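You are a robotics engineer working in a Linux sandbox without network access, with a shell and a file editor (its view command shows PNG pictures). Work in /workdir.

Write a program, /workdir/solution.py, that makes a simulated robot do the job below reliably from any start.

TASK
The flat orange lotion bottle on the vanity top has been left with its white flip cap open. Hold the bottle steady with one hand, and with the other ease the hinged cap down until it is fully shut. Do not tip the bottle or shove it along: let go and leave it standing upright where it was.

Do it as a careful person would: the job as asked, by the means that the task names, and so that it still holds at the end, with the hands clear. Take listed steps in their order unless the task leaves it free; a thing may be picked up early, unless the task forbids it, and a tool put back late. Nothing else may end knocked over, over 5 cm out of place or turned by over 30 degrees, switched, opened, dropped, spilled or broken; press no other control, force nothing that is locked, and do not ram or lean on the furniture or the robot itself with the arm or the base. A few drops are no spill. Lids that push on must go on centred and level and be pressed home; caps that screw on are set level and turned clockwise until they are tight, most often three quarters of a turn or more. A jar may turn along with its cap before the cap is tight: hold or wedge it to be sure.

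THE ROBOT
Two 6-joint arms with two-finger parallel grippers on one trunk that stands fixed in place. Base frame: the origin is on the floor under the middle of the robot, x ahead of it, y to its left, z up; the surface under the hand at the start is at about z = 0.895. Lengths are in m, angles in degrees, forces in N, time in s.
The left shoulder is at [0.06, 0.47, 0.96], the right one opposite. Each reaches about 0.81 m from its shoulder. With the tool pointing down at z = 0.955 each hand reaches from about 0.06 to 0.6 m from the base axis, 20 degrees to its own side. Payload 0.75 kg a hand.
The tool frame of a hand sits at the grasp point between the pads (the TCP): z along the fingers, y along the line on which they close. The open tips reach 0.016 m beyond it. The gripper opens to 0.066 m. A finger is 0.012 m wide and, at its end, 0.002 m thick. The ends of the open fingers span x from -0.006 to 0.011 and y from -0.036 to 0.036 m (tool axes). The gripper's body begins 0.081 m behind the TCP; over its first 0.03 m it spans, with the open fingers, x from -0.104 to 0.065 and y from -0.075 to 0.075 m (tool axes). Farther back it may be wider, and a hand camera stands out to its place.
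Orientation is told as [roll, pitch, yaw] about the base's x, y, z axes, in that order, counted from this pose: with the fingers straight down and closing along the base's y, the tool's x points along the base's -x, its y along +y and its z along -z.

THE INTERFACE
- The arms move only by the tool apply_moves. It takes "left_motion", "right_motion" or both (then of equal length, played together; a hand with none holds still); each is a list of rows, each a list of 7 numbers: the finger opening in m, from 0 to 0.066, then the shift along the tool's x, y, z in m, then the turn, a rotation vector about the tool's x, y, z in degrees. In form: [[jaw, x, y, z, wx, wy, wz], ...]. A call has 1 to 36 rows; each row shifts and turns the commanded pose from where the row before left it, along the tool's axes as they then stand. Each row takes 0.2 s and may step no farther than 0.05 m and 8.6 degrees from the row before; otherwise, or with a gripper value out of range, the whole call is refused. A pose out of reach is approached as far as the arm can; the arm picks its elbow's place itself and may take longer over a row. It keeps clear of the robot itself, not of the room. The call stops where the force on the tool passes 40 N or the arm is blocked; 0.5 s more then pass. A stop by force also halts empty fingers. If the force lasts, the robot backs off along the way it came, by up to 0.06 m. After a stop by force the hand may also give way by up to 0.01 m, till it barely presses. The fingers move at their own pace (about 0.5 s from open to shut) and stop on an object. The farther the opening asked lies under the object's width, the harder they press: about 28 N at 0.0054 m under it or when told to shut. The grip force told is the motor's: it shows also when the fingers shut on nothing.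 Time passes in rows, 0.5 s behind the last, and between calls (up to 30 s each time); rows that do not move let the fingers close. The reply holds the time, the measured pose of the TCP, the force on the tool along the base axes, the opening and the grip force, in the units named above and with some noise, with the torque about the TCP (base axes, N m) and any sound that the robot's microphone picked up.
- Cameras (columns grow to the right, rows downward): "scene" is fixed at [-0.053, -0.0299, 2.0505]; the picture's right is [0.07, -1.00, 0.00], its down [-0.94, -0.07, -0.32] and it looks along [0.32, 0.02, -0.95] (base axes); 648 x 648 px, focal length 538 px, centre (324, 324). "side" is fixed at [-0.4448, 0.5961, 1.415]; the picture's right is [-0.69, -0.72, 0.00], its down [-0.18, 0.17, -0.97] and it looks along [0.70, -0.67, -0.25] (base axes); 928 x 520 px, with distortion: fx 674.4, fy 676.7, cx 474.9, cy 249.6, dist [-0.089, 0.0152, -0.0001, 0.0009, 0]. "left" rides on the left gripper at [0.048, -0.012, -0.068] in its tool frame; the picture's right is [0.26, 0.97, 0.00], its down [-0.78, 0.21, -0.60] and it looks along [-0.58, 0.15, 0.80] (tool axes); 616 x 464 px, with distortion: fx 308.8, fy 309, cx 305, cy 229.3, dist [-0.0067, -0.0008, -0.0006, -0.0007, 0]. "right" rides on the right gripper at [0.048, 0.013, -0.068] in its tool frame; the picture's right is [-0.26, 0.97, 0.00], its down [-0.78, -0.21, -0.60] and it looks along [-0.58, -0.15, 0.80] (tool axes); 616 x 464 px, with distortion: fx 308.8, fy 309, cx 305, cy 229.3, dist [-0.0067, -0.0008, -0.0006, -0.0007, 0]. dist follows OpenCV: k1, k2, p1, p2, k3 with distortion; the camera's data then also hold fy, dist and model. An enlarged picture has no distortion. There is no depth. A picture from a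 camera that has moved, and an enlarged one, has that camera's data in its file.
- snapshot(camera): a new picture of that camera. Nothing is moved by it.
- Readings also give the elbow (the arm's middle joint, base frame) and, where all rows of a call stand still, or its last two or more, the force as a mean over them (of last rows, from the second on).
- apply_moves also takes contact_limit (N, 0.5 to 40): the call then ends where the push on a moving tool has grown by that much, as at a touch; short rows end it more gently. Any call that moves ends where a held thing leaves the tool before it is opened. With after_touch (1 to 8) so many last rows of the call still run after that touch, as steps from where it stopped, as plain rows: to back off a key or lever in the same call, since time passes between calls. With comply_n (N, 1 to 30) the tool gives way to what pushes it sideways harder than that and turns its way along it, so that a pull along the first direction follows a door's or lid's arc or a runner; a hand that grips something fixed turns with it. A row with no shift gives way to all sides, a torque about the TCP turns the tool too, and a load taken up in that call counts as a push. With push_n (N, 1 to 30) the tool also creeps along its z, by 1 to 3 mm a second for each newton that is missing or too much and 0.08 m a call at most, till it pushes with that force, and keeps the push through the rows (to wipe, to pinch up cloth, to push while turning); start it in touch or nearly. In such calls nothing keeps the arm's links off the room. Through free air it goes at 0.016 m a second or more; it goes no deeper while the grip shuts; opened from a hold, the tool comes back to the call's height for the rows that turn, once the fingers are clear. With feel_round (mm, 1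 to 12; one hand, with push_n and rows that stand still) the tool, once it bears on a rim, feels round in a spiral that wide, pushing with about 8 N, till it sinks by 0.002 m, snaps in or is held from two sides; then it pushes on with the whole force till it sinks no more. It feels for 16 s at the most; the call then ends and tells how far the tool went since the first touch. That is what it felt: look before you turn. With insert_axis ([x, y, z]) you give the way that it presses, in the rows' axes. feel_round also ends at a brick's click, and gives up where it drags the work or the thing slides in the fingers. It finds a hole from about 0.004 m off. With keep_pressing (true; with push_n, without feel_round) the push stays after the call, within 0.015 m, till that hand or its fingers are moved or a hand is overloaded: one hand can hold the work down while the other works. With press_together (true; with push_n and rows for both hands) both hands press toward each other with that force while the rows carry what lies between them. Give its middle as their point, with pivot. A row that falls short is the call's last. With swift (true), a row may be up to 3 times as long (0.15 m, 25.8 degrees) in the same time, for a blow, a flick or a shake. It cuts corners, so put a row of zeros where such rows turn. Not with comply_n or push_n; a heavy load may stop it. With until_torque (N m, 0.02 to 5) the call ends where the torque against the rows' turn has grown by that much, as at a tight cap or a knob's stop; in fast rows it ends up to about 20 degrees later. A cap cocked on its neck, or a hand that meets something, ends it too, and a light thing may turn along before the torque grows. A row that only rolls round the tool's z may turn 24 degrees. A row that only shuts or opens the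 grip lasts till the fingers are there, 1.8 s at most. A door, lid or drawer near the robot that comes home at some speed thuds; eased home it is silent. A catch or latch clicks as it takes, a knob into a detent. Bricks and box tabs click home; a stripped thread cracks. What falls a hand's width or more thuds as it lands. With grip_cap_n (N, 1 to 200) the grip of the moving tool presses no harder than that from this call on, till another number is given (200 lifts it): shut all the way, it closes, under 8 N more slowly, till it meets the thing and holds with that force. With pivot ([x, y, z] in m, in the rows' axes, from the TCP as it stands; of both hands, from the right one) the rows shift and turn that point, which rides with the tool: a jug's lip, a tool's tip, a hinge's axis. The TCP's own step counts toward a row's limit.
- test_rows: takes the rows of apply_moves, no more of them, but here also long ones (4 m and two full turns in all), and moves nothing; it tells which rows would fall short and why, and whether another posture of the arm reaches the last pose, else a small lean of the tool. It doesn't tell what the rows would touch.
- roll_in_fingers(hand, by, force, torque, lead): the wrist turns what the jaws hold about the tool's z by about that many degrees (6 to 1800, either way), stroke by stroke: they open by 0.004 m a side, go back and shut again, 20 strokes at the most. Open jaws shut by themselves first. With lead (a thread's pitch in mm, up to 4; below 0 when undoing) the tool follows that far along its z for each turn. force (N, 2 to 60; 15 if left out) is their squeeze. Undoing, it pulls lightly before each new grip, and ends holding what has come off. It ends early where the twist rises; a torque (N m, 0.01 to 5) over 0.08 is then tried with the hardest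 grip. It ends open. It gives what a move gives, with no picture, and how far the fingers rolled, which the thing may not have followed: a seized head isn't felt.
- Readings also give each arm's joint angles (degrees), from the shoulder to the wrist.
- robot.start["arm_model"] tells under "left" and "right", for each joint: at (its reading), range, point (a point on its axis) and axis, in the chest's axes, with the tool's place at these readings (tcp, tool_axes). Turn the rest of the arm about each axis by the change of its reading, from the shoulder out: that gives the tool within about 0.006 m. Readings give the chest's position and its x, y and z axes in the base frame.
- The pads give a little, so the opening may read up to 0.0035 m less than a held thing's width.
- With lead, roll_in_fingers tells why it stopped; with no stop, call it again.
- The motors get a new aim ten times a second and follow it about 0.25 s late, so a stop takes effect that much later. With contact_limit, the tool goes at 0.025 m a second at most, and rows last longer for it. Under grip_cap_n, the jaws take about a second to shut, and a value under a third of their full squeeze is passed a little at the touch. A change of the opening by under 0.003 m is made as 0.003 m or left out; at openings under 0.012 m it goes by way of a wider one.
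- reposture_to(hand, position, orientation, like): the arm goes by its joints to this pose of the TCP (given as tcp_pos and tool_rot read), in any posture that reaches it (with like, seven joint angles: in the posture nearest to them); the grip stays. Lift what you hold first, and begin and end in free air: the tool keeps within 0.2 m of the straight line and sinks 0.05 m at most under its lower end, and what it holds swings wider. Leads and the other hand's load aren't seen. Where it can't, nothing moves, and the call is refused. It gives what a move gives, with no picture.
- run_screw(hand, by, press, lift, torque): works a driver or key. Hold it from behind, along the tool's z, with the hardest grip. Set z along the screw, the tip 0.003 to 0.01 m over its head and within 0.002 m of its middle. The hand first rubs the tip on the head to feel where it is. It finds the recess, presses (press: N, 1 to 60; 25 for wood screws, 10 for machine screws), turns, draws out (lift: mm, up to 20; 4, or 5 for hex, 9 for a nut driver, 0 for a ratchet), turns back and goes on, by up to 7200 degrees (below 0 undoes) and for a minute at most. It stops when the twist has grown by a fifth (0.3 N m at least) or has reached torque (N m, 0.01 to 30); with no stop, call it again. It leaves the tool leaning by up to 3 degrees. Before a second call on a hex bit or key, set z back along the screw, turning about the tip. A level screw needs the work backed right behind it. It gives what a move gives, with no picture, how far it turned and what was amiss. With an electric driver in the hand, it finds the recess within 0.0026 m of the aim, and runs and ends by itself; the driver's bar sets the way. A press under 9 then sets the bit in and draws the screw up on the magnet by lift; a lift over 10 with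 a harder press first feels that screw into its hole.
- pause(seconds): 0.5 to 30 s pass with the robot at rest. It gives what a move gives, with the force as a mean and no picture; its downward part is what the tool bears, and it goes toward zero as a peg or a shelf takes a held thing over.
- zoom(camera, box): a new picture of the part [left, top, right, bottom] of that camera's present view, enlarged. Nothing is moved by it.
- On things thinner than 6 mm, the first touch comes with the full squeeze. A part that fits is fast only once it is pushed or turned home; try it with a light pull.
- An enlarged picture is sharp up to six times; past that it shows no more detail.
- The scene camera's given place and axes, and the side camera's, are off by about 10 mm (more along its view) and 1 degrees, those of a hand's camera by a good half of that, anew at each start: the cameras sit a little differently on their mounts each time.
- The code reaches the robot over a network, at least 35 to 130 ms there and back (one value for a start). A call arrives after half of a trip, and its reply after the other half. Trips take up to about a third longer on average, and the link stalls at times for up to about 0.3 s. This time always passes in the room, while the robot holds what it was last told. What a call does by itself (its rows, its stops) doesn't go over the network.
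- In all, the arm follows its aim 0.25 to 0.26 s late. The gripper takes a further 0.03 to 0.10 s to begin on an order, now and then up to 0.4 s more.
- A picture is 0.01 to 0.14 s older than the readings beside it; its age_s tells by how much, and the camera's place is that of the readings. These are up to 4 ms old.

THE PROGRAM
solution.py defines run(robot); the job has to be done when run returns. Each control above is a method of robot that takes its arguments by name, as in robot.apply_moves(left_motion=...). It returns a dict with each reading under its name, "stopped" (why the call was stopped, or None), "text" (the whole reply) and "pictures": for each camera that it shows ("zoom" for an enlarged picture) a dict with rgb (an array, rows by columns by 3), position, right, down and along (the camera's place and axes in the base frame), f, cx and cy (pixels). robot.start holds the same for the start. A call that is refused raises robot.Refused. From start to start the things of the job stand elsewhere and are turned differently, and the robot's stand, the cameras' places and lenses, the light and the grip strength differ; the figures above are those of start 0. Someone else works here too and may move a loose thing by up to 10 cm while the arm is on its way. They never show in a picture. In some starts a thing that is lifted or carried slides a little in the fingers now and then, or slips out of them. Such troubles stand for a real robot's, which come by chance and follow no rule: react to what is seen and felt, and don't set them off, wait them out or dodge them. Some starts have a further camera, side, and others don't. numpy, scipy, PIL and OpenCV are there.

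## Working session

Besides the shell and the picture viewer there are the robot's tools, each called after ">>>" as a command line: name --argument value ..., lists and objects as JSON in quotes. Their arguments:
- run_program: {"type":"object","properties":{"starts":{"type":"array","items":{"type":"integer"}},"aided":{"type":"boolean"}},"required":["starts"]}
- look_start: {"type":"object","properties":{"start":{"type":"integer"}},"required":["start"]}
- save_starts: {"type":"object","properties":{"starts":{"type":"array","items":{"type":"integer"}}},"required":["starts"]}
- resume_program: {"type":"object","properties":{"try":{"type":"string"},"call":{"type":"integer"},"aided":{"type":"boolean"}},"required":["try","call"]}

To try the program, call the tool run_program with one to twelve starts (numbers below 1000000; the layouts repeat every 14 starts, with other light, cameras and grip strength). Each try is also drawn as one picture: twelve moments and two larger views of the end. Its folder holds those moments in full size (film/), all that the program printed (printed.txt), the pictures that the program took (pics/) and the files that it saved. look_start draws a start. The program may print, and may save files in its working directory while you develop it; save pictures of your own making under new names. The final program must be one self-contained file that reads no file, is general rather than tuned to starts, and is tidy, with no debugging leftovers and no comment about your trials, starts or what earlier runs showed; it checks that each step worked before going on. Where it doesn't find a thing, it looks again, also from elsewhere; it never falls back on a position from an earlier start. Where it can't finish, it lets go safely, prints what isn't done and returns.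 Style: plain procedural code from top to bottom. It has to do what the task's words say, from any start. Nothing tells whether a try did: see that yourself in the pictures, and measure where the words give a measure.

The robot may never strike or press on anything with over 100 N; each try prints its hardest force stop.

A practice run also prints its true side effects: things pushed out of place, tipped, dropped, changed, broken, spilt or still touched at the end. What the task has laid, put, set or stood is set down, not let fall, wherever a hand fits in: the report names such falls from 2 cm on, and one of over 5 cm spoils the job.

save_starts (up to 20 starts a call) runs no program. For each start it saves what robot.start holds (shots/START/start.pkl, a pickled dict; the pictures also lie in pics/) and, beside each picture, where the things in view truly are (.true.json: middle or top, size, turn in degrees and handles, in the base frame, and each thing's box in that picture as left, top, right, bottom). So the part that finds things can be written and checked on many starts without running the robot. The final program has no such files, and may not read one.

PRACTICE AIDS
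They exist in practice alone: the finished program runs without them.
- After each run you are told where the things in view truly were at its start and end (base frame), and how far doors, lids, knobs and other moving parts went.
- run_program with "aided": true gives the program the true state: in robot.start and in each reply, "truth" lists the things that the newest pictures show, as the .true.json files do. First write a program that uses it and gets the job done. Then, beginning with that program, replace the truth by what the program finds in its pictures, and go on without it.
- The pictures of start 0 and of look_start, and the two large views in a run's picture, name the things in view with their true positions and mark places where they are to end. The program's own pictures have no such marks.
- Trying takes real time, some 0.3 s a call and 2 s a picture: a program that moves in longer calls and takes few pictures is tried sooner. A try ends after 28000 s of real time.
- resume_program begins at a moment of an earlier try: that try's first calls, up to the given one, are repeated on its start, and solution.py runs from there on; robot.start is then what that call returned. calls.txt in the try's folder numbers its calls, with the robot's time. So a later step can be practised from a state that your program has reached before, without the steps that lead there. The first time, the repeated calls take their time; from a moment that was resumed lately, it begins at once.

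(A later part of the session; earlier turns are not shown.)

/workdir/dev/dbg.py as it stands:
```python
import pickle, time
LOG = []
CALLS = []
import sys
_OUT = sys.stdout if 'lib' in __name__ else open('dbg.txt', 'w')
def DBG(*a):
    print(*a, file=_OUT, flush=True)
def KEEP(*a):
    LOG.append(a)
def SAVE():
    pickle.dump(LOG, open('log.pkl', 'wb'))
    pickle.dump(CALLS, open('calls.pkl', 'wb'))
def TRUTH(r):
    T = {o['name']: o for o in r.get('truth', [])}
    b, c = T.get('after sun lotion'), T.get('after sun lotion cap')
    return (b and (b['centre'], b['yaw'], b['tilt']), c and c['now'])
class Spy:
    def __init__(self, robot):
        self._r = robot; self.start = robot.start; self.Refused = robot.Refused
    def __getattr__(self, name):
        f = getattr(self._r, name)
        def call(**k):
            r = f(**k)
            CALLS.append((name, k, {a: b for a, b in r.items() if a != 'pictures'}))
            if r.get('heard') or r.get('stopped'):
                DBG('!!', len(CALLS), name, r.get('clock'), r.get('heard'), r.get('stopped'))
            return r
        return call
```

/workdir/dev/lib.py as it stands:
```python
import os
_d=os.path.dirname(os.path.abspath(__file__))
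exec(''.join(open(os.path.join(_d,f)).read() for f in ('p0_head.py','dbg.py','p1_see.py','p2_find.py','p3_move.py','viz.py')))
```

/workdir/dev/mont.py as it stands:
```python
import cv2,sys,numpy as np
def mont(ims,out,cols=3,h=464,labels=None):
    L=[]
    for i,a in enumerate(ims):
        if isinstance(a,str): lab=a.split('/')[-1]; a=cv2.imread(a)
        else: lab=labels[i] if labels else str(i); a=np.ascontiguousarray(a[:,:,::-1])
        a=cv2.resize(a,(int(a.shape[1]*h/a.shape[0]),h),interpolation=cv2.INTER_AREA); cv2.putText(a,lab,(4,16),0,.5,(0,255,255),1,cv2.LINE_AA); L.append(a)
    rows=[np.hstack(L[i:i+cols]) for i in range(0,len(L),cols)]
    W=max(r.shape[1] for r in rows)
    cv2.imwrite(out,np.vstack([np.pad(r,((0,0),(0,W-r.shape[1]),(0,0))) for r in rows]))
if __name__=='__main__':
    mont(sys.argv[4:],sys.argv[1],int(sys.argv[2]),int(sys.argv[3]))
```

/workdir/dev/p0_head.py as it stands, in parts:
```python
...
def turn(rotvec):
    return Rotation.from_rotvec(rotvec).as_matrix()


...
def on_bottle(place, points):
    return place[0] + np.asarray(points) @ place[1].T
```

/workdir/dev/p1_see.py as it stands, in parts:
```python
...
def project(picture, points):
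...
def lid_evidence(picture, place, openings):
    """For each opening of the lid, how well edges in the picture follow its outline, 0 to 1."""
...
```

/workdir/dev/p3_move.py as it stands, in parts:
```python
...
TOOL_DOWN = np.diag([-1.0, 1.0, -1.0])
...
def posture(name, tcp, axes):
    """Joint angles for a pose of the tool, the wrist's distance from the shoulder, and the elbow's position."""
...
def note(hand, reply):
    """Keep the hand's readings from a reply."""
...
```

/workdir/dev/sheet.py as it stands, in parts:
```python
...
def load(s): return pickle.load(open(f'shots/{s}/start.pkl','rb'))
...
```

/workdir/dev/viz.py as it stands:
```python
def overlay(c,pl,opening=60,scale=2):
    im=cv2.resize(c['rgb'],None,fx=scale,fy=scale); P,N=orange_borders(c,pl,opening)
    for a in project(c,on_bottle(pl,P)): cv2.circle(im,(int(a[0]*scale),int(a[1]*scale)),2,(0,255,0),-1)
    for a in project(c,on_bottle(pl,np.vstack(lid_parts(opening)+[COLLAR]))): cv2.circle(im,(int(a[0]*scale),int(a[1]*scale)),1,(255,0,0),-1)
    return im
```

>>> run_program --starts '[0,4,5,8,7]' --aided true

```text
start 0: the program ran to its end; ended at 86 s after 84 calls; force stops 0; side effects: none; picture: runs/007_start0/film.png
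truly, at the start (base frame, m): after sun lotion middle [0.325, 0.055, 0.986], turned -105.0 degrees; after sun lotion cap middle [0.335, 0.052, 1.095], turned to 60.0 degrees (shut 0.0, open 125.0); hand soap pump middle [0.656, 0.35, 1.074], slid to -0.0 (shut 0.0, open 0.014); distilled water bottle cap middle [0.36, -0.85, 1.058], turned -90.0 degrees; mint mouthwash bottle cap middle [0.46, -0.835, 1.048], turned -80.0 degrees; hand soap middle [0.662, 0.355, 0.971], turned -50.0 degrees; distilled water bottle middle [0.36, -0.85, 0.979], turned -90.0 degrees; mint mouthwash bottle middle [0.46, -0.835, 0.974], turned -80.0 degrees
truly, at the end (base frame, m): after sun lotion middle [0.325, 0.056, 0.986], turned -105.0 degrees; after sun lotion cap middle [0.324, 0.056, 1.081], turned to -0.0 degrees (shut 0.0, open 125.0); jar candle middle [0.56, 0.148, 0.932], turned 0.0 degrees; dental tape lid middle [0.464, 0.092, 0.748], turned to -0.0 degrees (shut 0.0, open 120.0); top vanity drawer middle [0.493, 0.091, 0.765], slid to 0.0 (shut 0.0, open 0.39); rose hand wash pump middle [0.684, -0.079, 1.074], slid to -0.0 (shut 0.0, open 0.014); rose hand wash middle [0.69, -0.075, 0.971], turned -60.0 degrees; hand soap pump middle [0.656, 0.35, 1.074], slid to -0.0 (shut 0.0, open 0.014)
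truly, parts that move: after sun lotion cap turns from 0 (shut) to 125 (open) degrees: 60 at the start, -0 to 60 on the way, -0 at the end; hand soap pump slides from 0 (shut) to 14 (open) mm: -0 at the start, -0 to -0 on the way, -0 at the end; rose hand wash pump slides from 0 (shut) to 14 (open) mm: -0 at the start, -0 to -0 on the way, -0 at the end; dental tape lid turns from 0 (shut) to 120 (open) degrees: -0 at the start, -0 to -0 on the way, -0 at the end; top vanity drawer slides from 0 (shut) to 390 (open) mm: 0 at the start, 0 to 0 on the way, 0 at the end

start 4: the program ran to its end; ended at 95 s after 97 calls; force stops 0; side effects: none; picture: runs/007_start4/film.png
truly, at the start (base frame, m): after sun lotion middle [0.399, 0.012, 0.986], turned 168.0 degrees; after sun lotion cap middle [0.397, 0.002, 1.095], turned to 60.0 degrees (shut 0.0, open 125.0); hand soap pump middle [0.606, 0.3, 1.074], slid to -0.0 (shut 0.0, open 0.014); hand soap middle [0.612, 0.305, 0.971], turned -50.0 degrees; distilled water bottle cap middle [0.31, -0.9, 1.058], turned -90.0 degrees; mint mouthwash bottle cap middle [0.41, -0.885, 1.048], turned -80.0 degrees
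truly, at the end (base frame, m): after sun lotion middle [0.4, 0.011, 0.986], turned 168.0 degrees; after sun lotion cap middle [0.4, 0.012, 1.082], turned to -0.0 degrees (shut 0.0, open 125.0); jar candle middle [0.51, 0.098, 0.932], turned 0.0 degrees; rose hand wash pump middle [0.634, -0.129, 1.074], slid to -0.0 (shut 0.0, open 0.014); top vanity drawer middle [0.443, 0.041, 0.765], slid to 0.0 (shut 0.0, open 0.39); rose hand wash middle [0.64, -0.125, 0.971], turned -60.0 degrees; deodorant cap middle [0.74, -0.145, 1.065], turned -55.0 degrees; powder brush middle [0.721, -0.001, 0.984], turned -111.0 degrees; purple emery board middle [0.729, -0.089, 0.975], turned -79.0 degrees; blue emery board middle [0.728, -0.071, 0.975], turned -101.0 degrees; deodorant spray middle [0.74, -0.145, 0.986], turned -55.0 degrees; hand soap pump middle [0.606, 0.3, 1.074], slid to -0.0 (shut 0.0, open 0.014); glass tumbler middle [0.738, -0.08, 0.95], turned 0.0 degrees; hand soap middle [0.612, 0.305, 0.971], turned -50.0 degrees; brush cup middle [0.736, -0.008, 0.945], turned 0.0 degrees
truly, parts that move: after sun lotion cap turns from 0 (shut) to 125 (open) degrees: 60 at the start, -0 to 60 on the way, -0 at the end; hand soap pump slides from 0 (shut) to 14 (open) mm: -0 at the start, -0 to -0 on the way, -0 at the end; top vanity drawer slides from 0 (shut) to 390 (open) mm: 0 at the start, 0 to 0 on the way, 0 at the end; rose hand wash pump slides from 0 (shut) to 14 (open) mm: -0 at the start, -0 to -0 on the way, -0 at the end

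start 5: the program ran to its end; ended at 102 s after 97 calls; force stops 0; side effects: none; picture: runs/007_start5/film.png
truly, at the start (base frame, m): after sun lotion middle [0.56, 0.01, 0.986], turned -68.0 degrees; after sun lotion cap middle [0.57, 0.014, 1.095], turned to 60.0 degrees (shut 0.0, open 125.0); distilled water bottle cap middle [0.56, -0.8, 1.058], turned -90.0 degrees
truly, at the end (base frame, m): after sun lotion middle [0.561, 0.009, 0.986], turned -68.0 degrees; after sun lotion cap middle [0.56, 0.009, 1.081], turned to -0.0 degrees (shut 0.0, open 125.0); jar candle middle [0.76, 0.198, 0.932], turned 0.0 degrees; top vanity drawer middle [0.693, 0.141, 0.765], slid to 0.0 (shut 0.0, open 0.39); rose hand wash pump middle [0.884, -0.029, 1.074], slid to -0.0 (shut 0.0, open 0.014); rose hand wash middle [0.89, -0.025, 0.971], turned -60.0 degrees; powder brush middle [0.971, 0.099, 0.984], turned -111.0 degrees; hand soap pump middle [0.856, 0.4, 1.074], slid to -0.0 (shut 0.0, open 0.014)
truly, parts that move: after sun lotion cap turns from 0 (shut) to 125 (open) degrees: 60 at the start, -0 to 60 on the way, -0 at the end; top vanity drawer slides from 0 (shut) to 390 (open) mm: 0 at the start, 0 to 0 on the way, 0 at the end; rose hand wash pump slides from 0 (shut) to 14 (open) mm: -0 at the start, -0 to -0 on the way, -0 at the end; hand soap pump slides from 0 (shut) to 14 (open) mm: -0 at the start, -0 to -0 on the way, -0 at the end

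start 8: the program crashed; ended at 49 s after 48 calls; force stops 0; side effects: after sun lotion is still touched; picture: runs/007_start8/film.png
truly, at the start (base frame, m): after sun lotion middle [0.543, -0.008, 0.986], turned -25.0 degrees; after sun lotion cap middle [0.548, 0.002, 1.095], turned to 60.0 degrees (shut 0.0, open 125.0); distilled water bottle cap middle [0.46, -0.8, 1.058], turned -90.0 degrees; distilled water bottle middle [0.46, -0.8, 0.979], turned -90.0 degrees; mint mouthwash bottle cap middle [0.56, -0.785, 1.048], turned -80.0 degrees
truly, at the end (base frame, m): after sun lotion middle [0.544, -0.009, 0.986], turned -26.0 degrees; after sun lotion cap middle [0.545, -0.01, 1.084], turned to 6.3 degrees (shut 0.0, open 125.0); rose hand wash pump middle [0.784, -0.029, 1.074], slid to -0.0 (shut 0.0, open 0.014); jar candle middle [0.66, 0.198, 0.932], turned 0.0 degrees; rose hand wash middle [0.79, -0.025, 0.971], turned -60.0 degrees; powder brush middle [0.871, 0.099, 0.984], turned -111.0 degrees; purple emery board middle [0.879, 0.011, 0.975], turned -79.0 degrees; blue emery board middle [0.878, 0.029, 0.975], turned -101.0 degrees; deodorant spray middle [0.89, -0.045, 0.986], turned -55.0 degrees; glass tumbler middle [0.888, 0.02, 0.95], turned 0.0 degrees; deodorant cap middle [0.89, -0.045, 1.065], turned -55.0 degrees; brush cup middle [0.886, 0.092, 0.945], turned 0.0 degrees; right sink hot tap middle [0.878, -0.217, 0.926], turned to 0.0 degrees (shut 0.0, open 80.0)
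truly, parts that move: after sun lotion cap turns from 0 (shut) to 125 (open) degrees: 60 at the start, 6.1 to 60 on the way, 6.3 at the end; top vanity drawer slides from 0 (shut) to 390 (open) mm: 0 at the start, 0 to 0 on the way, 0 at the end; hand soap pump slides from 0 (shut) to 14 (open) mm: -0 at the start, -0 to -0 on the way, -0 at the end; rose hand wash pump slides from 0 (shut) to 14 (open) mm: -0 at the start, -0 to -0 on the way, -0 at the end; right sink hot tap turns from 0 (shut) to 80 (open) degrees: 0 at the start, 0 to 0 on the way, 0 at the end
Traceback (most recent call last):
  File "solution.py", line 816, in run
    shut_lid(robot, hands["left" if holder["name"] == "right" else "right"], holder, opening)
    ~~~~~~~~^^^^^^^^^^^^^^^^^^^^^^^^^^^^^^^^^^^^^^^^^^^^^^^^^^^^^^^^^^^^^^^^^^^^^^^^^^^^^^^^^
  File "solution.py", line 804, in shut_lid
    inspect(robot, hand, axes, 5)
    ~~~~~~~^^^^^^^^^^^^^^^^^^^^^^
  File "solution.py", line 787, in inspect
    r = robot.zoom(camera=hand["name"], box=box_round(view, on_bottle(hand["place"], disc(0.025, 0, (0.14, 0.215)))))
                                            ~~~~~~~~~^^^^^^^^^^^^^^^^^^^^^^^^^^^^^^^^^^^^^^^^^^^^^^^^^^^^^^^^^^^^^^^
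  File "solution.py", line 406, in box_round
    height, width = picture["rgb"].shape[:2]
                    ~~~~~~~^^^^^^^
TypeError: 'NoneType' object is not subscriptable

start 7: the program ran to its end; ended at 93 s after 96 calls; force stops 0; side effects: none; picture: runs/007_start7/film.png
truly, at the start (base frame, m): after sun lotion middle [0.333, -0.05, 0.986], turned 74.0 degrees; after sun lotion cap middle [0.323, -0.047, 1.095], turned to 60.0 degrees (shut 0.0, open 125.0); hand soap pump middle [0.656, 0.3, 1.074], slid to -0.0 (shut 0.0, open 0.014); rose hand wash pump middle [0.684, -0.129, 1.074], slid to -0.0 (shut 0.0, open 0.014); hand soap middle [0.662, 0.305, 0.971], turned -50.0 degrees
truly, at the end (base frame, m): after sun lotion middle [0.335, -0.05, 0.986], turned 74.0 degrees; after sun lotion cap middle [0.336, -0.05, 1.081], turned to -0.0 degrees (shut 0.0, open 125.0); jar candle middle [0.56, 0.098, 0.932], turned 0.0 degrees; rose hand wash pump middle [0.684, -0.129, 1.074], slid to -0.0 (shut 0.0, open 0.014); dental tape lid middle [0.464, 0.042, 0.748], turned to -0.0 degrees (shut 0.0, open 120.0); top vanity drawer middle [0.493, 0.041, 0.765], slid to 0.0 (shut 0.0, open 0.39); rose hand wash middle [0.69, -0.125, 0.971], turned -60.0 degrees
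truly, parts that move: after sun lotion cap turns from 0 (shut) to 125 (open) degrees: 60 at the start, -0 to 60 on the way, -0 at the end; hand soap pump slides from 0 (shut) to 14 (open) mm: -0 at the start, -0 to -0 on the way, -0 at the end; rose hand wash pump slides from 0 (shut) to 14 (open) mm: -0 at the start, -0 to -0 on the way, -0 at the end; dental tape lid turns from 0 (shut) to 120 (open) degrees: -0 at the start, -0 to -0 on the way, -0 at the end; top vanity drawer slides from 0 (shut) to 390 (open) mm: 0 at the start, 0 to 0 on the way, 0 at the end
```

```bash
cd /workdir && sed -n '/^grip/,$p' runs/007_start8/dbg.txt | cut -c1-130; for s in 0 4 5 7; do echo == $s; grep -E '^(press|!!|clicked|inspect|hold|grip)' runs/007_start$s/dbg.txt | cut -c1-110; done
```

```text
grip 0.0382 10.2 [-8.9  7.3  3.1]
track 0.68 [ 0.7 -0.   0.7] [ 0.1  0.4 -0. ]
presser 2.6 54 19
track 0.98 [-10.   -0.9  -9.4] [-0.7 -3.7  0.2]
track 0.98 [2.3 0.3 4.4] [ 0.  -0.1  0. ]
reach right [ 3.7  2.5 15.5] [ 1.3 -0.9  0.1] [-13.6 -10.9  -0.4]
track 1.0 [1.1 0.3 0. ] [ 0.   0.1 -0. ]
reach right [3.3 1.3 7.6] [ 1.7 -1.   0.3] [-10.6  -7.   -4.6]
track 1.0 [ 0.1  0.2 -0.1] [ 0.1 -0.  -0. ]
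inspect (([0.544, -0.008, 0.986], -26.0, 0), 60.0)
go right [ 0.  -0.  40.5] left [ 0.4 -5.1 15.7] [ 1.6 -0.7 -0.1] [-0.4  0.5 -9. ] 0.0
go right [13.4 86.8 15.7] left [  1.    5.7 -26.6] [-1.7  0.9  0.1] [-21.9 -20.1 -11.7] 0.0
go right [  1.    5.7 -32.6] left [ 1.  -0.4 -8.3] [-0.8  0.4 -0.1] [-1.3 -0.5  3.9] 0.0
go right [  1.   -0.4 -14.4] left [ 1.2 -1.  -0.7] [-0.1  0.1 -0. ] [3.5 4.3 7.9] 0.0
go right [ 1.2 -1.  -6.8] left [ 0.6 -0.5  1.8] [-0.   0.  -0.1] [5.4 5.8 7.5] 0.0
go right [ 0.6 -4.9 -0.7] left [-1.6 -3.4 11.4] [ 0.7 -0.2 -0.1] [12.8 11.5  6.7] 0.0
go right [-1.6 -7.7  8.9] left [ 0.3 -3.9 18.9] [ 1.9 -0.9 -0.1] [23.1 19.8  3.4] 0.0
go right [ 0.3 -8.2 16.4] left [0.3 0.5 0.1] [-0.1  0.2 -0.3] [22.5 18.8  4.4] 0.0
go right [ 0.3 -3.8 -2.4] left [-0.3  0.2 -0.8] [-0.1 -0.3  0.1] [22.4 17.3  3.7] 0.0
go right [-0.3 -4.2 -3.3] left [ 0.1 -0.3 -0.1] [-0.1  0.2 -0.1] [19.7 17.6  2.9] 0.0
go right [ 0.1 -4.6 -2.6] left [0.3 0.1 0.4] [ 0.  -0.4  0.1] [20.4 16.3  2.8] 0.0
go right [ 0.3 -4.3 -2.1] left [-0.6 -0.3  0.1] [-0.   0.2 -0.3] [20.4 16.2  2.4] 0.0
go right [-0.6 -4.6 -2.4] left [ 0.8  0.1 -0.2] [-0.2 -0.  -0. ] [20.3 15.3  1.3] 0.0
go right [ 0.8 -3.2 -1.2] left [ 0.4 -0.1 -0.9] [0.  0.  0.2] [19.7 16.2  1. ] 0.0
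go right [ 0.4 -3.3 -2.3] left [0.4 0.1 0.3] [0.  0.1 0.2] [19.6 14.8  0.4] 0.0
go right [ 0.4 -2.9 -1.5] left [-0.2  0.6  0.1] [0.  0.1 0.2] [19.6 14.4  0.2] 0.0
go right [-0.2 -2.2 -2.2] left [-1.   0.4 -1.3] [-0.1  0.2 -0. ] [18.5 15.4 -0.1] 0.0
go right [-1. -2. -4.] left [-0.   0.1 -0.3] [-0.  -0.2 -0.3] [18.1 14.6  0.5] 0.0
go right [-0.  -1.9 -3.3] left [ 0.3 -0.2 -0. ] [ 0.1 -0.1 -0.2] [18.9 13.7 -0.1] 0.0
go right [ 0.3 -1.8 -3.3] left [ 0.1  0.2 -3.1] [-0.2  0.  -0. ] [18.2 14.   0. ] 0.0
track 0.0 [0. 0. 0.] [0. 0. 0.]
track 0.0 [0. 0. 0.] [0. 0. 0.]
== 0
hold right [0.333 0.06  0.895] -105 60 0.1 75 14
grip 0.0389 10.7 [ -5.4 -12.9   2.4]
presser 0.3 -58 48
inspect (([0.324, 0.056, 0.986], -105.0, 1), 60.0)
inspect (([0.325, 0.057, 0.986], -105.0, 1), 6.3)
press [-1.2 -0.3 -0.3] [-0. -0. -3.] [  9.5 -12.1   9. ] 1.0
press [-0.8  0.4 -0.7] [ 0.7  0.2 -6. ] [  8.9 -11.1   9.9] 2.0
press [ 0.1  0.4 -1.1] [ 1.2 -0.1 -9. ] [  7.1 -10.   10.3] 2.4
press [-0.1 -0.3 -1.1] [  1.1  -0.3 -12. ] [ 5.2 -8.7 10.4] 2.5
press [-0.4 -0.2 -2.9] [  1.2  -0.1 -15. ] [ 7.3 -9.6 12.5] 4.6
!! 70 apply_moves 70.9 click None
press [-0.4 -0.7 -3.8] [  1.4  -0.  -18. ] [  7.4 -10.1  14.2] 6.3
clicked True
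inspect (([0.324, 0.058, 0.987], -105.0, 1), -0.0)
== 4
hold left [0.386 0.002 0.895] 164 65 0.1 -16 14
grip 0.0384 9.7 [-4.4 10.6  2.5]
presser 1.0 75 40
inspect (([0.399, 0.011, 0.986], 168.0, 0), 60.0)
inspect (([0.4, 0.011, 0.986], 168.0, 1), 8.7)
press [ 0.  -1.8  1.2] [-0.  0. -3.] [ 0.3 -1.2  4.4] 9.5
press [-0.4 -2.2 -0.4] [-0.   1.1 -6. ] [ 6.3  6.8 10.6] 15.4
press [-0.3 -3.4 -1.1] [ 0.2  2.4 -9. ] [13.  13.2 14.8] 19.3
press [ 1.1 -1.7 -1.3] [  0.4   4.4 -12. ] [11.5 11.5 16.4] 21.0
press [ 0.9 -0.3 -1.3] [ -0.3   5.4 -15. ] [11.7 11.3 16.7] 21.3
press [-0.1  0.3 -1.5] [ -0.8   5.6 -18. ] [11.6 11.9 18. ] 22.6
press [-0.5 -0.  -1.6] [ -0.8   5.4 -21. ] [12.2 11.6 18.7] 23.3
press [-0.8  0.3 -1.7] [ -0.5   5.4 -24. ] [11.2 10.7 19.6] 24.2
press [-0.7  0.7 -1.8] [  0.    5.2 -27. ] [ 9.7  8.5 20.7] 25.4
press [-1.   0.7 -2. ] [  0.5   4.8 -30. ] [10.5  9.3 22.4] 27.1
press [-0.7  0.9 -2.3] [  1.    4.4 -33. ] [ 9.8  8.2 22.2] 26.9
press [ 0.4  0.5 -2.4] [  1.4   3.9 -36. ] [10.   8.2 22.6] 27.3
press [ 0.7  0.3 -3.5] [  1.2   3.6 -39. ] [ 5.8  4.6 22.1] 27.0
!! 81 apply_moves 78.7 click None
press [ 1.1 -0.6 -4.5] [  0.7   3.4 -42. ] [ 8.3  7.4 23.4] 28.2
clicked True
inspect (([0.4, 0.011, 0.986], 168.0, 0), -0.0)
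== 5
hold left [ 0.553 -0.005  0.895] -68 60 0.0 -68 20
grip 0.0384 9.5 [-13.7   8.5   1.8]
presser 2.9 54 19
inspect (([0.561, 0.01, 0.986], -68.0, 0), 60.0)
inspect (([0.561, 0.01, 0.986], -68.0, 1), 6.3)
press [-0.5 -0.1 -0.2] [ 0.  0. -3.] [19.8 11.8  1.9] 2.2
press [-0.6 -0.4 -0.5] [ 0.3  0.1 -6. ] [18.1 11.9  2. ] 2.3
press [-0.7 -0.6 -0.7] [ 0.6  0.3 -9. ] [17.4 10.9  3.5] 3.9
press [-0.8 -0.9 -0.8] [  1.1   0.7 -12. ] [13.5  9.   4.2] 4.7
press [-1.  -1.5 -1. ] [  1.5   1.2 -15. ] [15.  10.9  3.6] 4.0
press [-1.1 -1.6 -1. ] [  2.2   2.1 -18. ] [11.8  8.6  4.1] 4.6
press [ 0.1 -1.2 -1.1] [  2.8   3.1 -21. ] [8.9 5.9 3.9] 4.6
press [ 0.1 -1.2 -0.7] [  2.8   3.8 -24. ] [5.3 3.1 5.7] 6.5
press [-0.  -1.2 -1.1] [  2.7   4.5 -27. ] [5.4 3.  6.3] 7.1
press [ 0.  -1.1 -1.1] [  2.7   5.3 -30. ] [3.1 1.7 5.5] 6.4
press [ 0.3 -0.8 -1.3] [  2.7   5.9 -33. ] [-4.2 -3.4  6.1] 7.3
press [ 0.1  0.2 -1.8] [  2.5   6.4 -36. ] [3.1 1.5 8.7] 9.6
press [-0.   0.2 -2.1] [  2.5   6.3 -39. ] [3.2 1.7 8. ] 8.9
press [-0.3  0.1 -2.6] [  2.5   6.2 -42. ] [ 4.7  2.2 10.7] 11.6
press [-0.3  0.1 -3. ] [  2.7   6.1 -45. ] [ 6.2  4.2 11.1] 11.9
press [ 0.  -0.1 -3.7] [  2.8   6.1 -48. ] [ 5.7  3.5 11.7] 12.5
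!! 83 apply_moves 85.5 click None
press [ 0.1 -0.2 -4.5] [  2.8   6.1 -51. ] [ 7.3  3.8 11.5] 12.3
clicked True
inspect (([0.561, 0.009, 0.986], -68.0, 0), -0.0)
== 7
hold right [ 0.337 -0.05   0.895] 74 65 0.0 74 20
grip 0.0384 9.7 [-5.1 -6.6  1.3]
presser 0.0 -62 48
inspect (([0.333, -0.05, 0.986], 74.0, 0), 60.0)
inspect (([0.335, -0.049, 0.986], 74.0, 0), 6.4)
press [-0.4 -0.7 -1. ] [ 0.  0. -3.] [  5.3 -10.7  14. ] 4.9
press [-0.5 -1.1 -1.4] [ 0.2  0.4 -6. ] [  8.  -16.   17.6] 8.3
press [-0.3 -1.1 -1.5] [ 0.5  1.1 -9. ] [  8.4 -16.1  18.6] 9.3
press [-0.1 -0.8 -1.8] [  0.7   1.8 -12. ] [  7.8 -13.7  19.4] 10.2
press [ 0.  -0.7 -1.9] [  0.8   2.3 -15. ] [  8.4 -14.6  20.9] 11.6
press [ 0.2 -0.3 -2. ] [  0.8   2.7 -18. ] [  9.3 -15.7  22.7] 13.4
press [ 0.2 -0.3 -1.7] [  0.6   2.9 -21. ] [ 10.1 -15.2  22.7] 13.4
press [ 0.3 -0.2 -1.8] [  0.5   3.1 -24. ] [  9.7 -15.9  23.5] 14.2
press [ 0.4 -0.2 -1.9] [  0.3   3.2 -27. ] [ 10.  -15.5  25.4] 16.1
press [ 1.  -0.2 -2.6] [  0.    3.3 -30. ] [  7.9 -13.   25.3] 16.1
!! 80 apply_moves 77.2 click None
press [-0.1  0.3 -3.6] [ -0.5   3.4 -33. ] [  8.5 -12.9  25.8] 16.6
clicked True
inspect (([0.335, -0.05, 0.986], 74.0, 0), -0.0)
```

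```bash
cd /workdir && cat > /tmp/v.py <<'E'
import sys
sys.path.insert(0,'dev')
from lib import *
from mont import mont
ims=[];labs=[]
L=[e for e in pickle.load(open(f'runs/007_start8/log.pkl','rb')) if e[0] in('look','inspect')]
for e in L[-4:]: ims.append(e[1]['rgb']);labs.append('8 '+e[0])
for s in (0,4,5,7):
    L=[e for e in pickle.load(open(f'runs/007_start{s}/log.pkl','rb')) if e[0] in('inspect',)]
    for e in L[1:]: ims.append(e[1]['rgb']);labs.append(f'{s} {e[3][1]}')
mont(ims,'/tmp/a.png',4,340,labs)
E
python3 /tmp/v.py
cat > dev/t8.py <<'E'
import sys
sys.path.insert(0,'dev')
from lib import *
np.set_printoptions(precision=2,suppress=True,linewidth=200)
def lags(d,name):
    C=pickle.load(open(d+'/calls.pkl','rb')); cmd=None; out=[]; qp=None
    for f,k,r in C:
        if f=='reposture_to' and k['hand']==name:
            cmd=[np.array(k['position']),Rotation.from_euler('xyz',k['orientation'],degrees=True).as_matrix()@TOOL_DOWN]
        elif f=='apply_moves' and name+'_motion' in k and cmd:
            for row in k[name+'_motion']:
                cmd[0]=cmd[0]+cmd[1]@np.array(row[1:4]); cmd[1]=cmd[1]@turn(np.radians(row[4:]))
        else: continue
        h={'name':name}; note(h,r)
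        q=posture(name,h['tcp'],h['axes'])[0]; qc=posture(name,*cmd)[0]
        out.append((r['clock'],np.delete(qc-q,2),np.delete(q-qp,2) if qp is not None else np.zeros(6),(cmd[0]-h['tcp'])*1000)); qp=q
    return out
if __name__=='__main__':
    for t,l,dq,e in lags(sys.argv[1],sys.argv[2]): print('%5.1f'%t,l,dq.round(1),e.round(0))
E
python3 dev/t8.py runs/007_start8 right | head -14;  python3 dev/t8.py runs/007_start0 left | head -14
```

```text
 18.5 [ 0.21 -0.08  0.03 -0.5  -0.34  0.79] [0. 0. 0. 0. 0. 0.] [-1.  1.  0.]
 21.1 [ 0.09 -0.18 -1.12  0.12 -0.12 -0.18] [  6.2  12.3 -16.2 -25.   -5.   24.3] [ 1.  2. 12.]
 22.4 [ 0.26 -0.9  -1.28 -1.32  0.16  1.4 ] [-0.   0.1 -1.9 -7.2  1.3  7.4] [-2.  2. 19.]
 24.6 [ 0.02 -2.39 -1.08  0.62  0.22 -0.51] [  0.4   0.   -4.6 -10.6   2.9  10.8] [-6. -3. 34.]
 27.2 [ 0.02 -0.45 -0.76  0.86 -0.18 -0.72] [  3.   17.1 -32.6 -20.5   9.1  21.8] [-2. -0. 13.]
 29.2 [-0.09 -0.25 -0.09  0.81 -0.2  -0.65] [-0.   1.3  1.8  2.  -1.9 -2. ] [-0. -0.  5.]
 30.4 [-0.25 -0.33  0.09  1.15 -0.14 -0.97] [-0.   0.1  1.9  0.7 -1.3 -0.8] [ 1. -2.  4.]
 31.4 [-0.27 -0.39 -0.14  0.71  0.12 -0.46] [-0.2 -0.1  1.7  1.9 -1.3 -2.1] [ 1. -2.  6.]
 32.2 [-0.15 -1.6   0.21  0.18  0.16  0.22] [-0.4  0.1  1.7  1.7 -0.8 -1.9] [-3. -4. 17.]
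 33.4 [-0.21 -3.17  0.51  1.14 -0.53 -0.91] [-0.  -0.6  2.2  0.2 -0.2 -0. ] [-5. -7. 36.]
 34.8 [-0.15 -3.04  0.19  0.23 -0.36  0.25] [-0.3 -2.7  2.7  4.  -1.8 -4.5] [-5. -8. 36.]
 35.7 [-0.12 -3.01  0.28  0.39 -0.44 -0.24] [-0.2 -0.8  1.6  0.7 -0.6 -0.3] [-5. -7. 35.]
 36.7 [-0.15 -3.02  0.23  0.22 -0.26  0.12] [-0.2 -0.8  2.1  2.5 -1.  -3.1] [-5. -8. 34.]
 37.7 [-0.19 -3.    0.17  0.48 -0.26 -0.5 ] [-0.2 -0.9  1.9  1.8 -0.6 -1.4] [-5. -8. 34.]
 18.4 [ 0.29 -1.33  0.21 -0.2  -0.48  0.19] [0. 0. 0. 0. 0. 0.] [-2.  2.  8.]
 21.0 [-0.27 -0.27 -0.58  0.49 -0.41 -0.57] [ -3.2  11.9 -13.1   7.3  -2.5  -5.7] [ 2. -1.  8.]
 23.1 [-0.16 -0.08 -0.88  0.21 -0.03 -0.01] [-0.2  0.1 -6.8 -1.1  6.7  1.6] [ 1. -1.  7.]
 25.9 [ 0.18  0.08 -1.24 -0.52  0.07  0.42] [ -3.6  18.4 -21.1   3.2   3.4  -3.7] [ 1. -2.  8.]
 26.9 [ 0.27 -0.24  0.28 -0.45 -0.74  0.46] [ 0.3  0.3 -0.1 -0.8 -0.6  0.2] [-0. -1.  2.]
 28.2 [ 0.19 -0.64 -0.18 -0.18 -0.07  0.33] [ 0.2 -0.   3.3 -0.1 -2.7  0. ] [-2.  1.  7.]
 29.0 [ 0.1  -1.13  0.01  0.23 -0.25 -0.  ] [ 0.1 -0.   0.7 -0.  -0.3  0. ] [-3.  2. 11.]
 30.0 [ 0.19 -2.04 -0.07 -0.09 -0.23  0.22] [ 0.2 -0.3  1.6  0.4 -0.9 -0.1] [-5.  4. 19.]
 31.0 [ 0.26 -1.94  0.12 -0.4  -0.55  0.33] [ 0.5 -1.7  1.1 -0.4 -0.4  0.6] [-4.  4. 17.]
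 32.1 [ 0.41 -2.    0.07 -0.81 -0.5   0.7 ] [ 0.3 -0.5  1.5 -0.2 -1.   0.2] [-4.  3. 18.]
 33.1 [ 0.01 -2.21  0.58  0.3  -0.71 -0.21] [ 1.  -0.5  0.7 -1.9 -0.4  1.8] [-4.  5. 17.]
 34.1 [-0.09 -1.76 -0.08  0.41 -0.21 -0.26] [ 0.1 -1.3  2.4  0.7 -1.4 -0.4] [-3.  4. 16.]
 35.0 [ 0.04 -1.82  0.09  0.1  -0.25 -0.13] [ 0.3 -0.1  0.4  0.  -0.1  0.4] [-3.  4. 16.]
 36.0 [ 0.09 -1.77 -0.21 -0.24 -0.06  0.13] [ 0.6 -0.7  1.7 -0.4 -0.9  0.4] [-3.  4. 17.]
```

View /tmp/a.png

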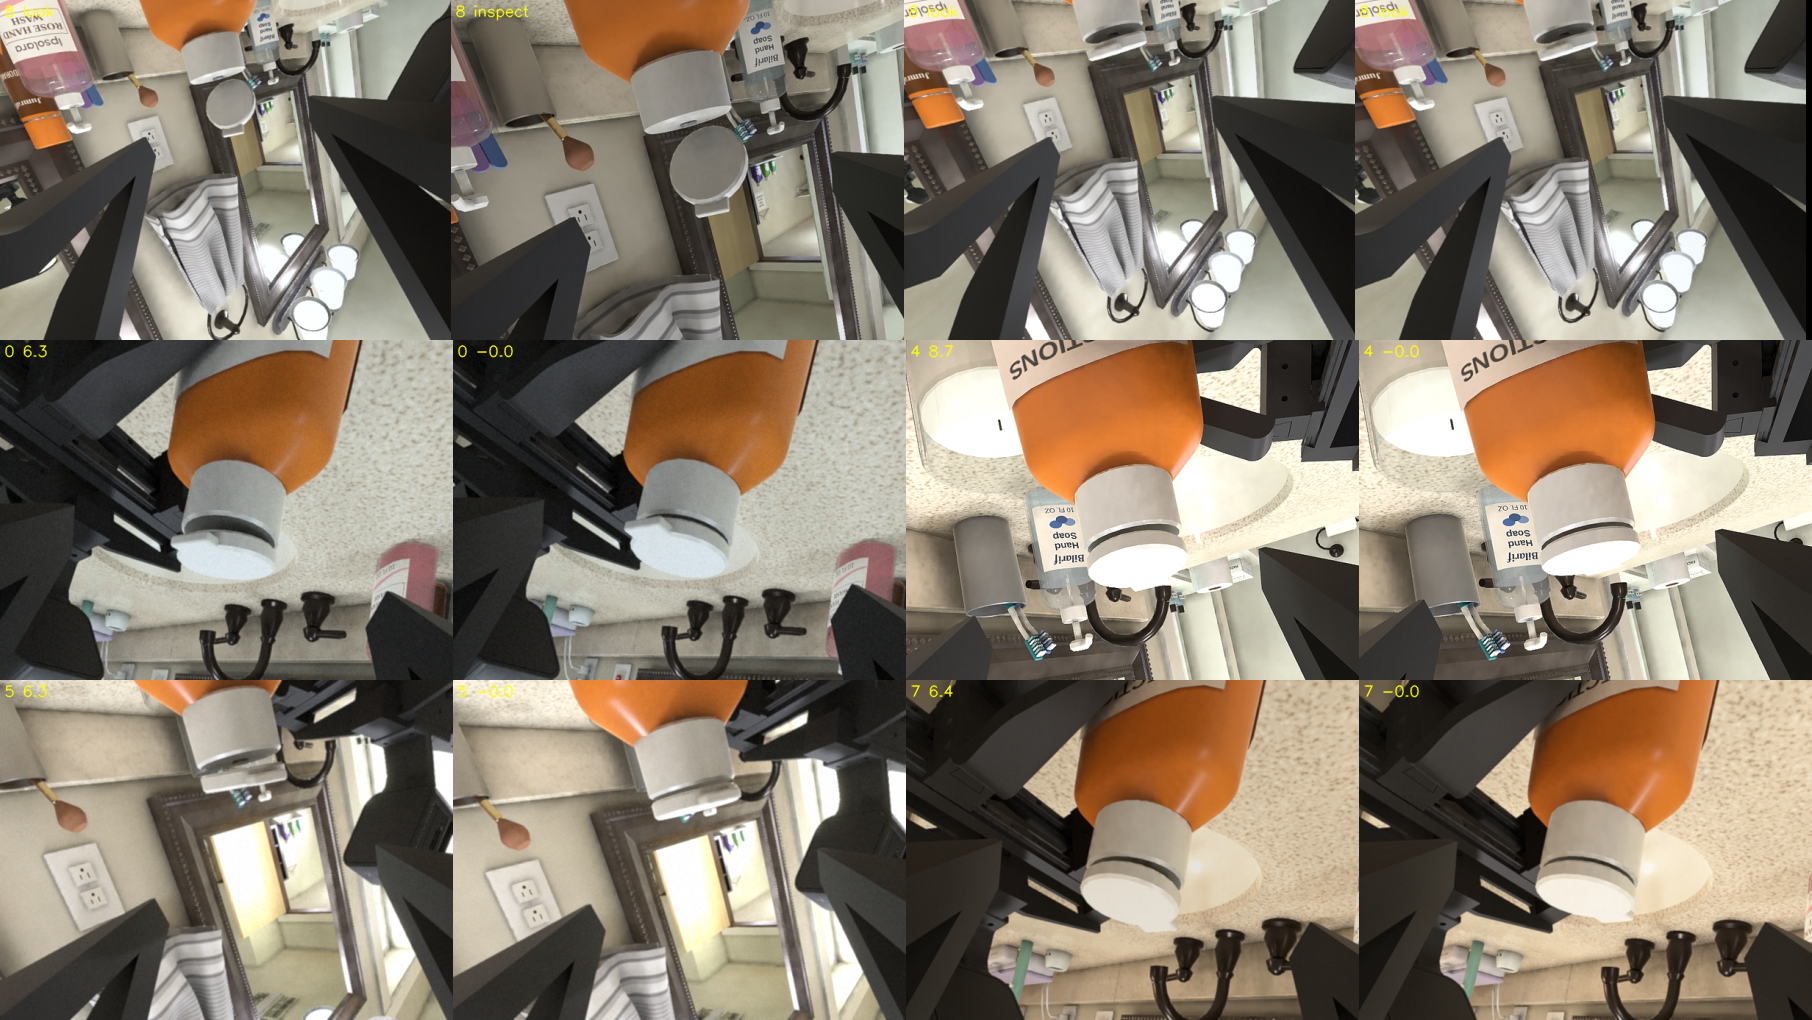

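```bash
cd /workdir && cat > /tmp/v.py <<'E'
import sys
sys.path.insert(0,'dev')
from lib import *
from mont import mont
np.set_printoptions(precision=2,suppress=True,linewidth=220)
ims=[];labs=[]
O=np.r_[np.arange(-4,13,2),np.arange(15,126,10)]
print(O)
for s in (0,4,5,7):
    L=[e for e in pickle.load(open(f'runs/007_start{s}/log.pkl','rb')) if e[0] in('inspect',)]
    for e in L:
        v,pl=e[1],e[2]
        ev=lid_evidence(v,pl,O); print(s,e[3][1],O[ev.argmax()],(ev*100).astype(int))
        if e[3][1]<20:
            im=overlay(v,pl,e[3][1],2); c=project(v,on_bottle(pl,[0,0,.18]))*2; x,y=int(c[0]),int(c[1])
            ims.append(im[max(0,y-220):y+220,x-260:x+260]);labs.append(f'{s} {e[3][1]}')
mont(ims,'/tmp/a.png',4,400,labs)
E
python3 /tmp/v.py
```

```text
[ -4  -2   0   2   4   6   8  10  12  15  25  35  45  55  65  75  85  95 105 115 125]
0 60.0 65 [28 22 23 20 20 15 21 25 27 42 25 25 42 52 64 38 32 28 29 33 29]
0 6.3 8 [21 29 35 37 53 61 67 60 56 45 41 12 21 19 13 21 23 16 14 24 18]
0 -0.0 2 [60 63 64 69 64 52 42 42 43 39 36  7 17 11  8 14 22 25 15 13 13]
4 60.0 65 [ 7  7  5  7  6  8  6  6  7  8 14 18 31 62 63 38 31 33 17 16 12]
4 8.7 10 [13 15 15 15 22 32 77 79 63 35 34 32 39 27 34 28 23 25 24 28 37]
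4 -0.0 0 [18 39 76 76 67 29 38 33 22 22 21 27 28 22 25 24 24 25 25 26 34]
5 60.0 65 [18 22 28 26 39 39 45 41 33 28 29 29 50 58 65 50 29 24 19 15 12]
5 6.3 8 [57 57 56 57 60 70 74 73 62 53 38 25 23 25 23 20 20 20 13 19 19]
5 -0.0 0 [67 71 74 74 69 56 40 33 34 35 22  8 10 10 14 18 19 17 12 13 15]
7 60.0 65 [ 7 11  7  9  7  4  6  6  7 10 11  7 17 44 47 15  6 15 11 13 17]
7 6.4 8 [18 19 24 29 49 73 75 66 50 39 30 19 13 10  8  8  9 14 12 17 14]
7 -0.0 2 [26 55 77 78 65 45 36 39 35 20 28 21 11 11  9 11  9 14 15 18 17]
```

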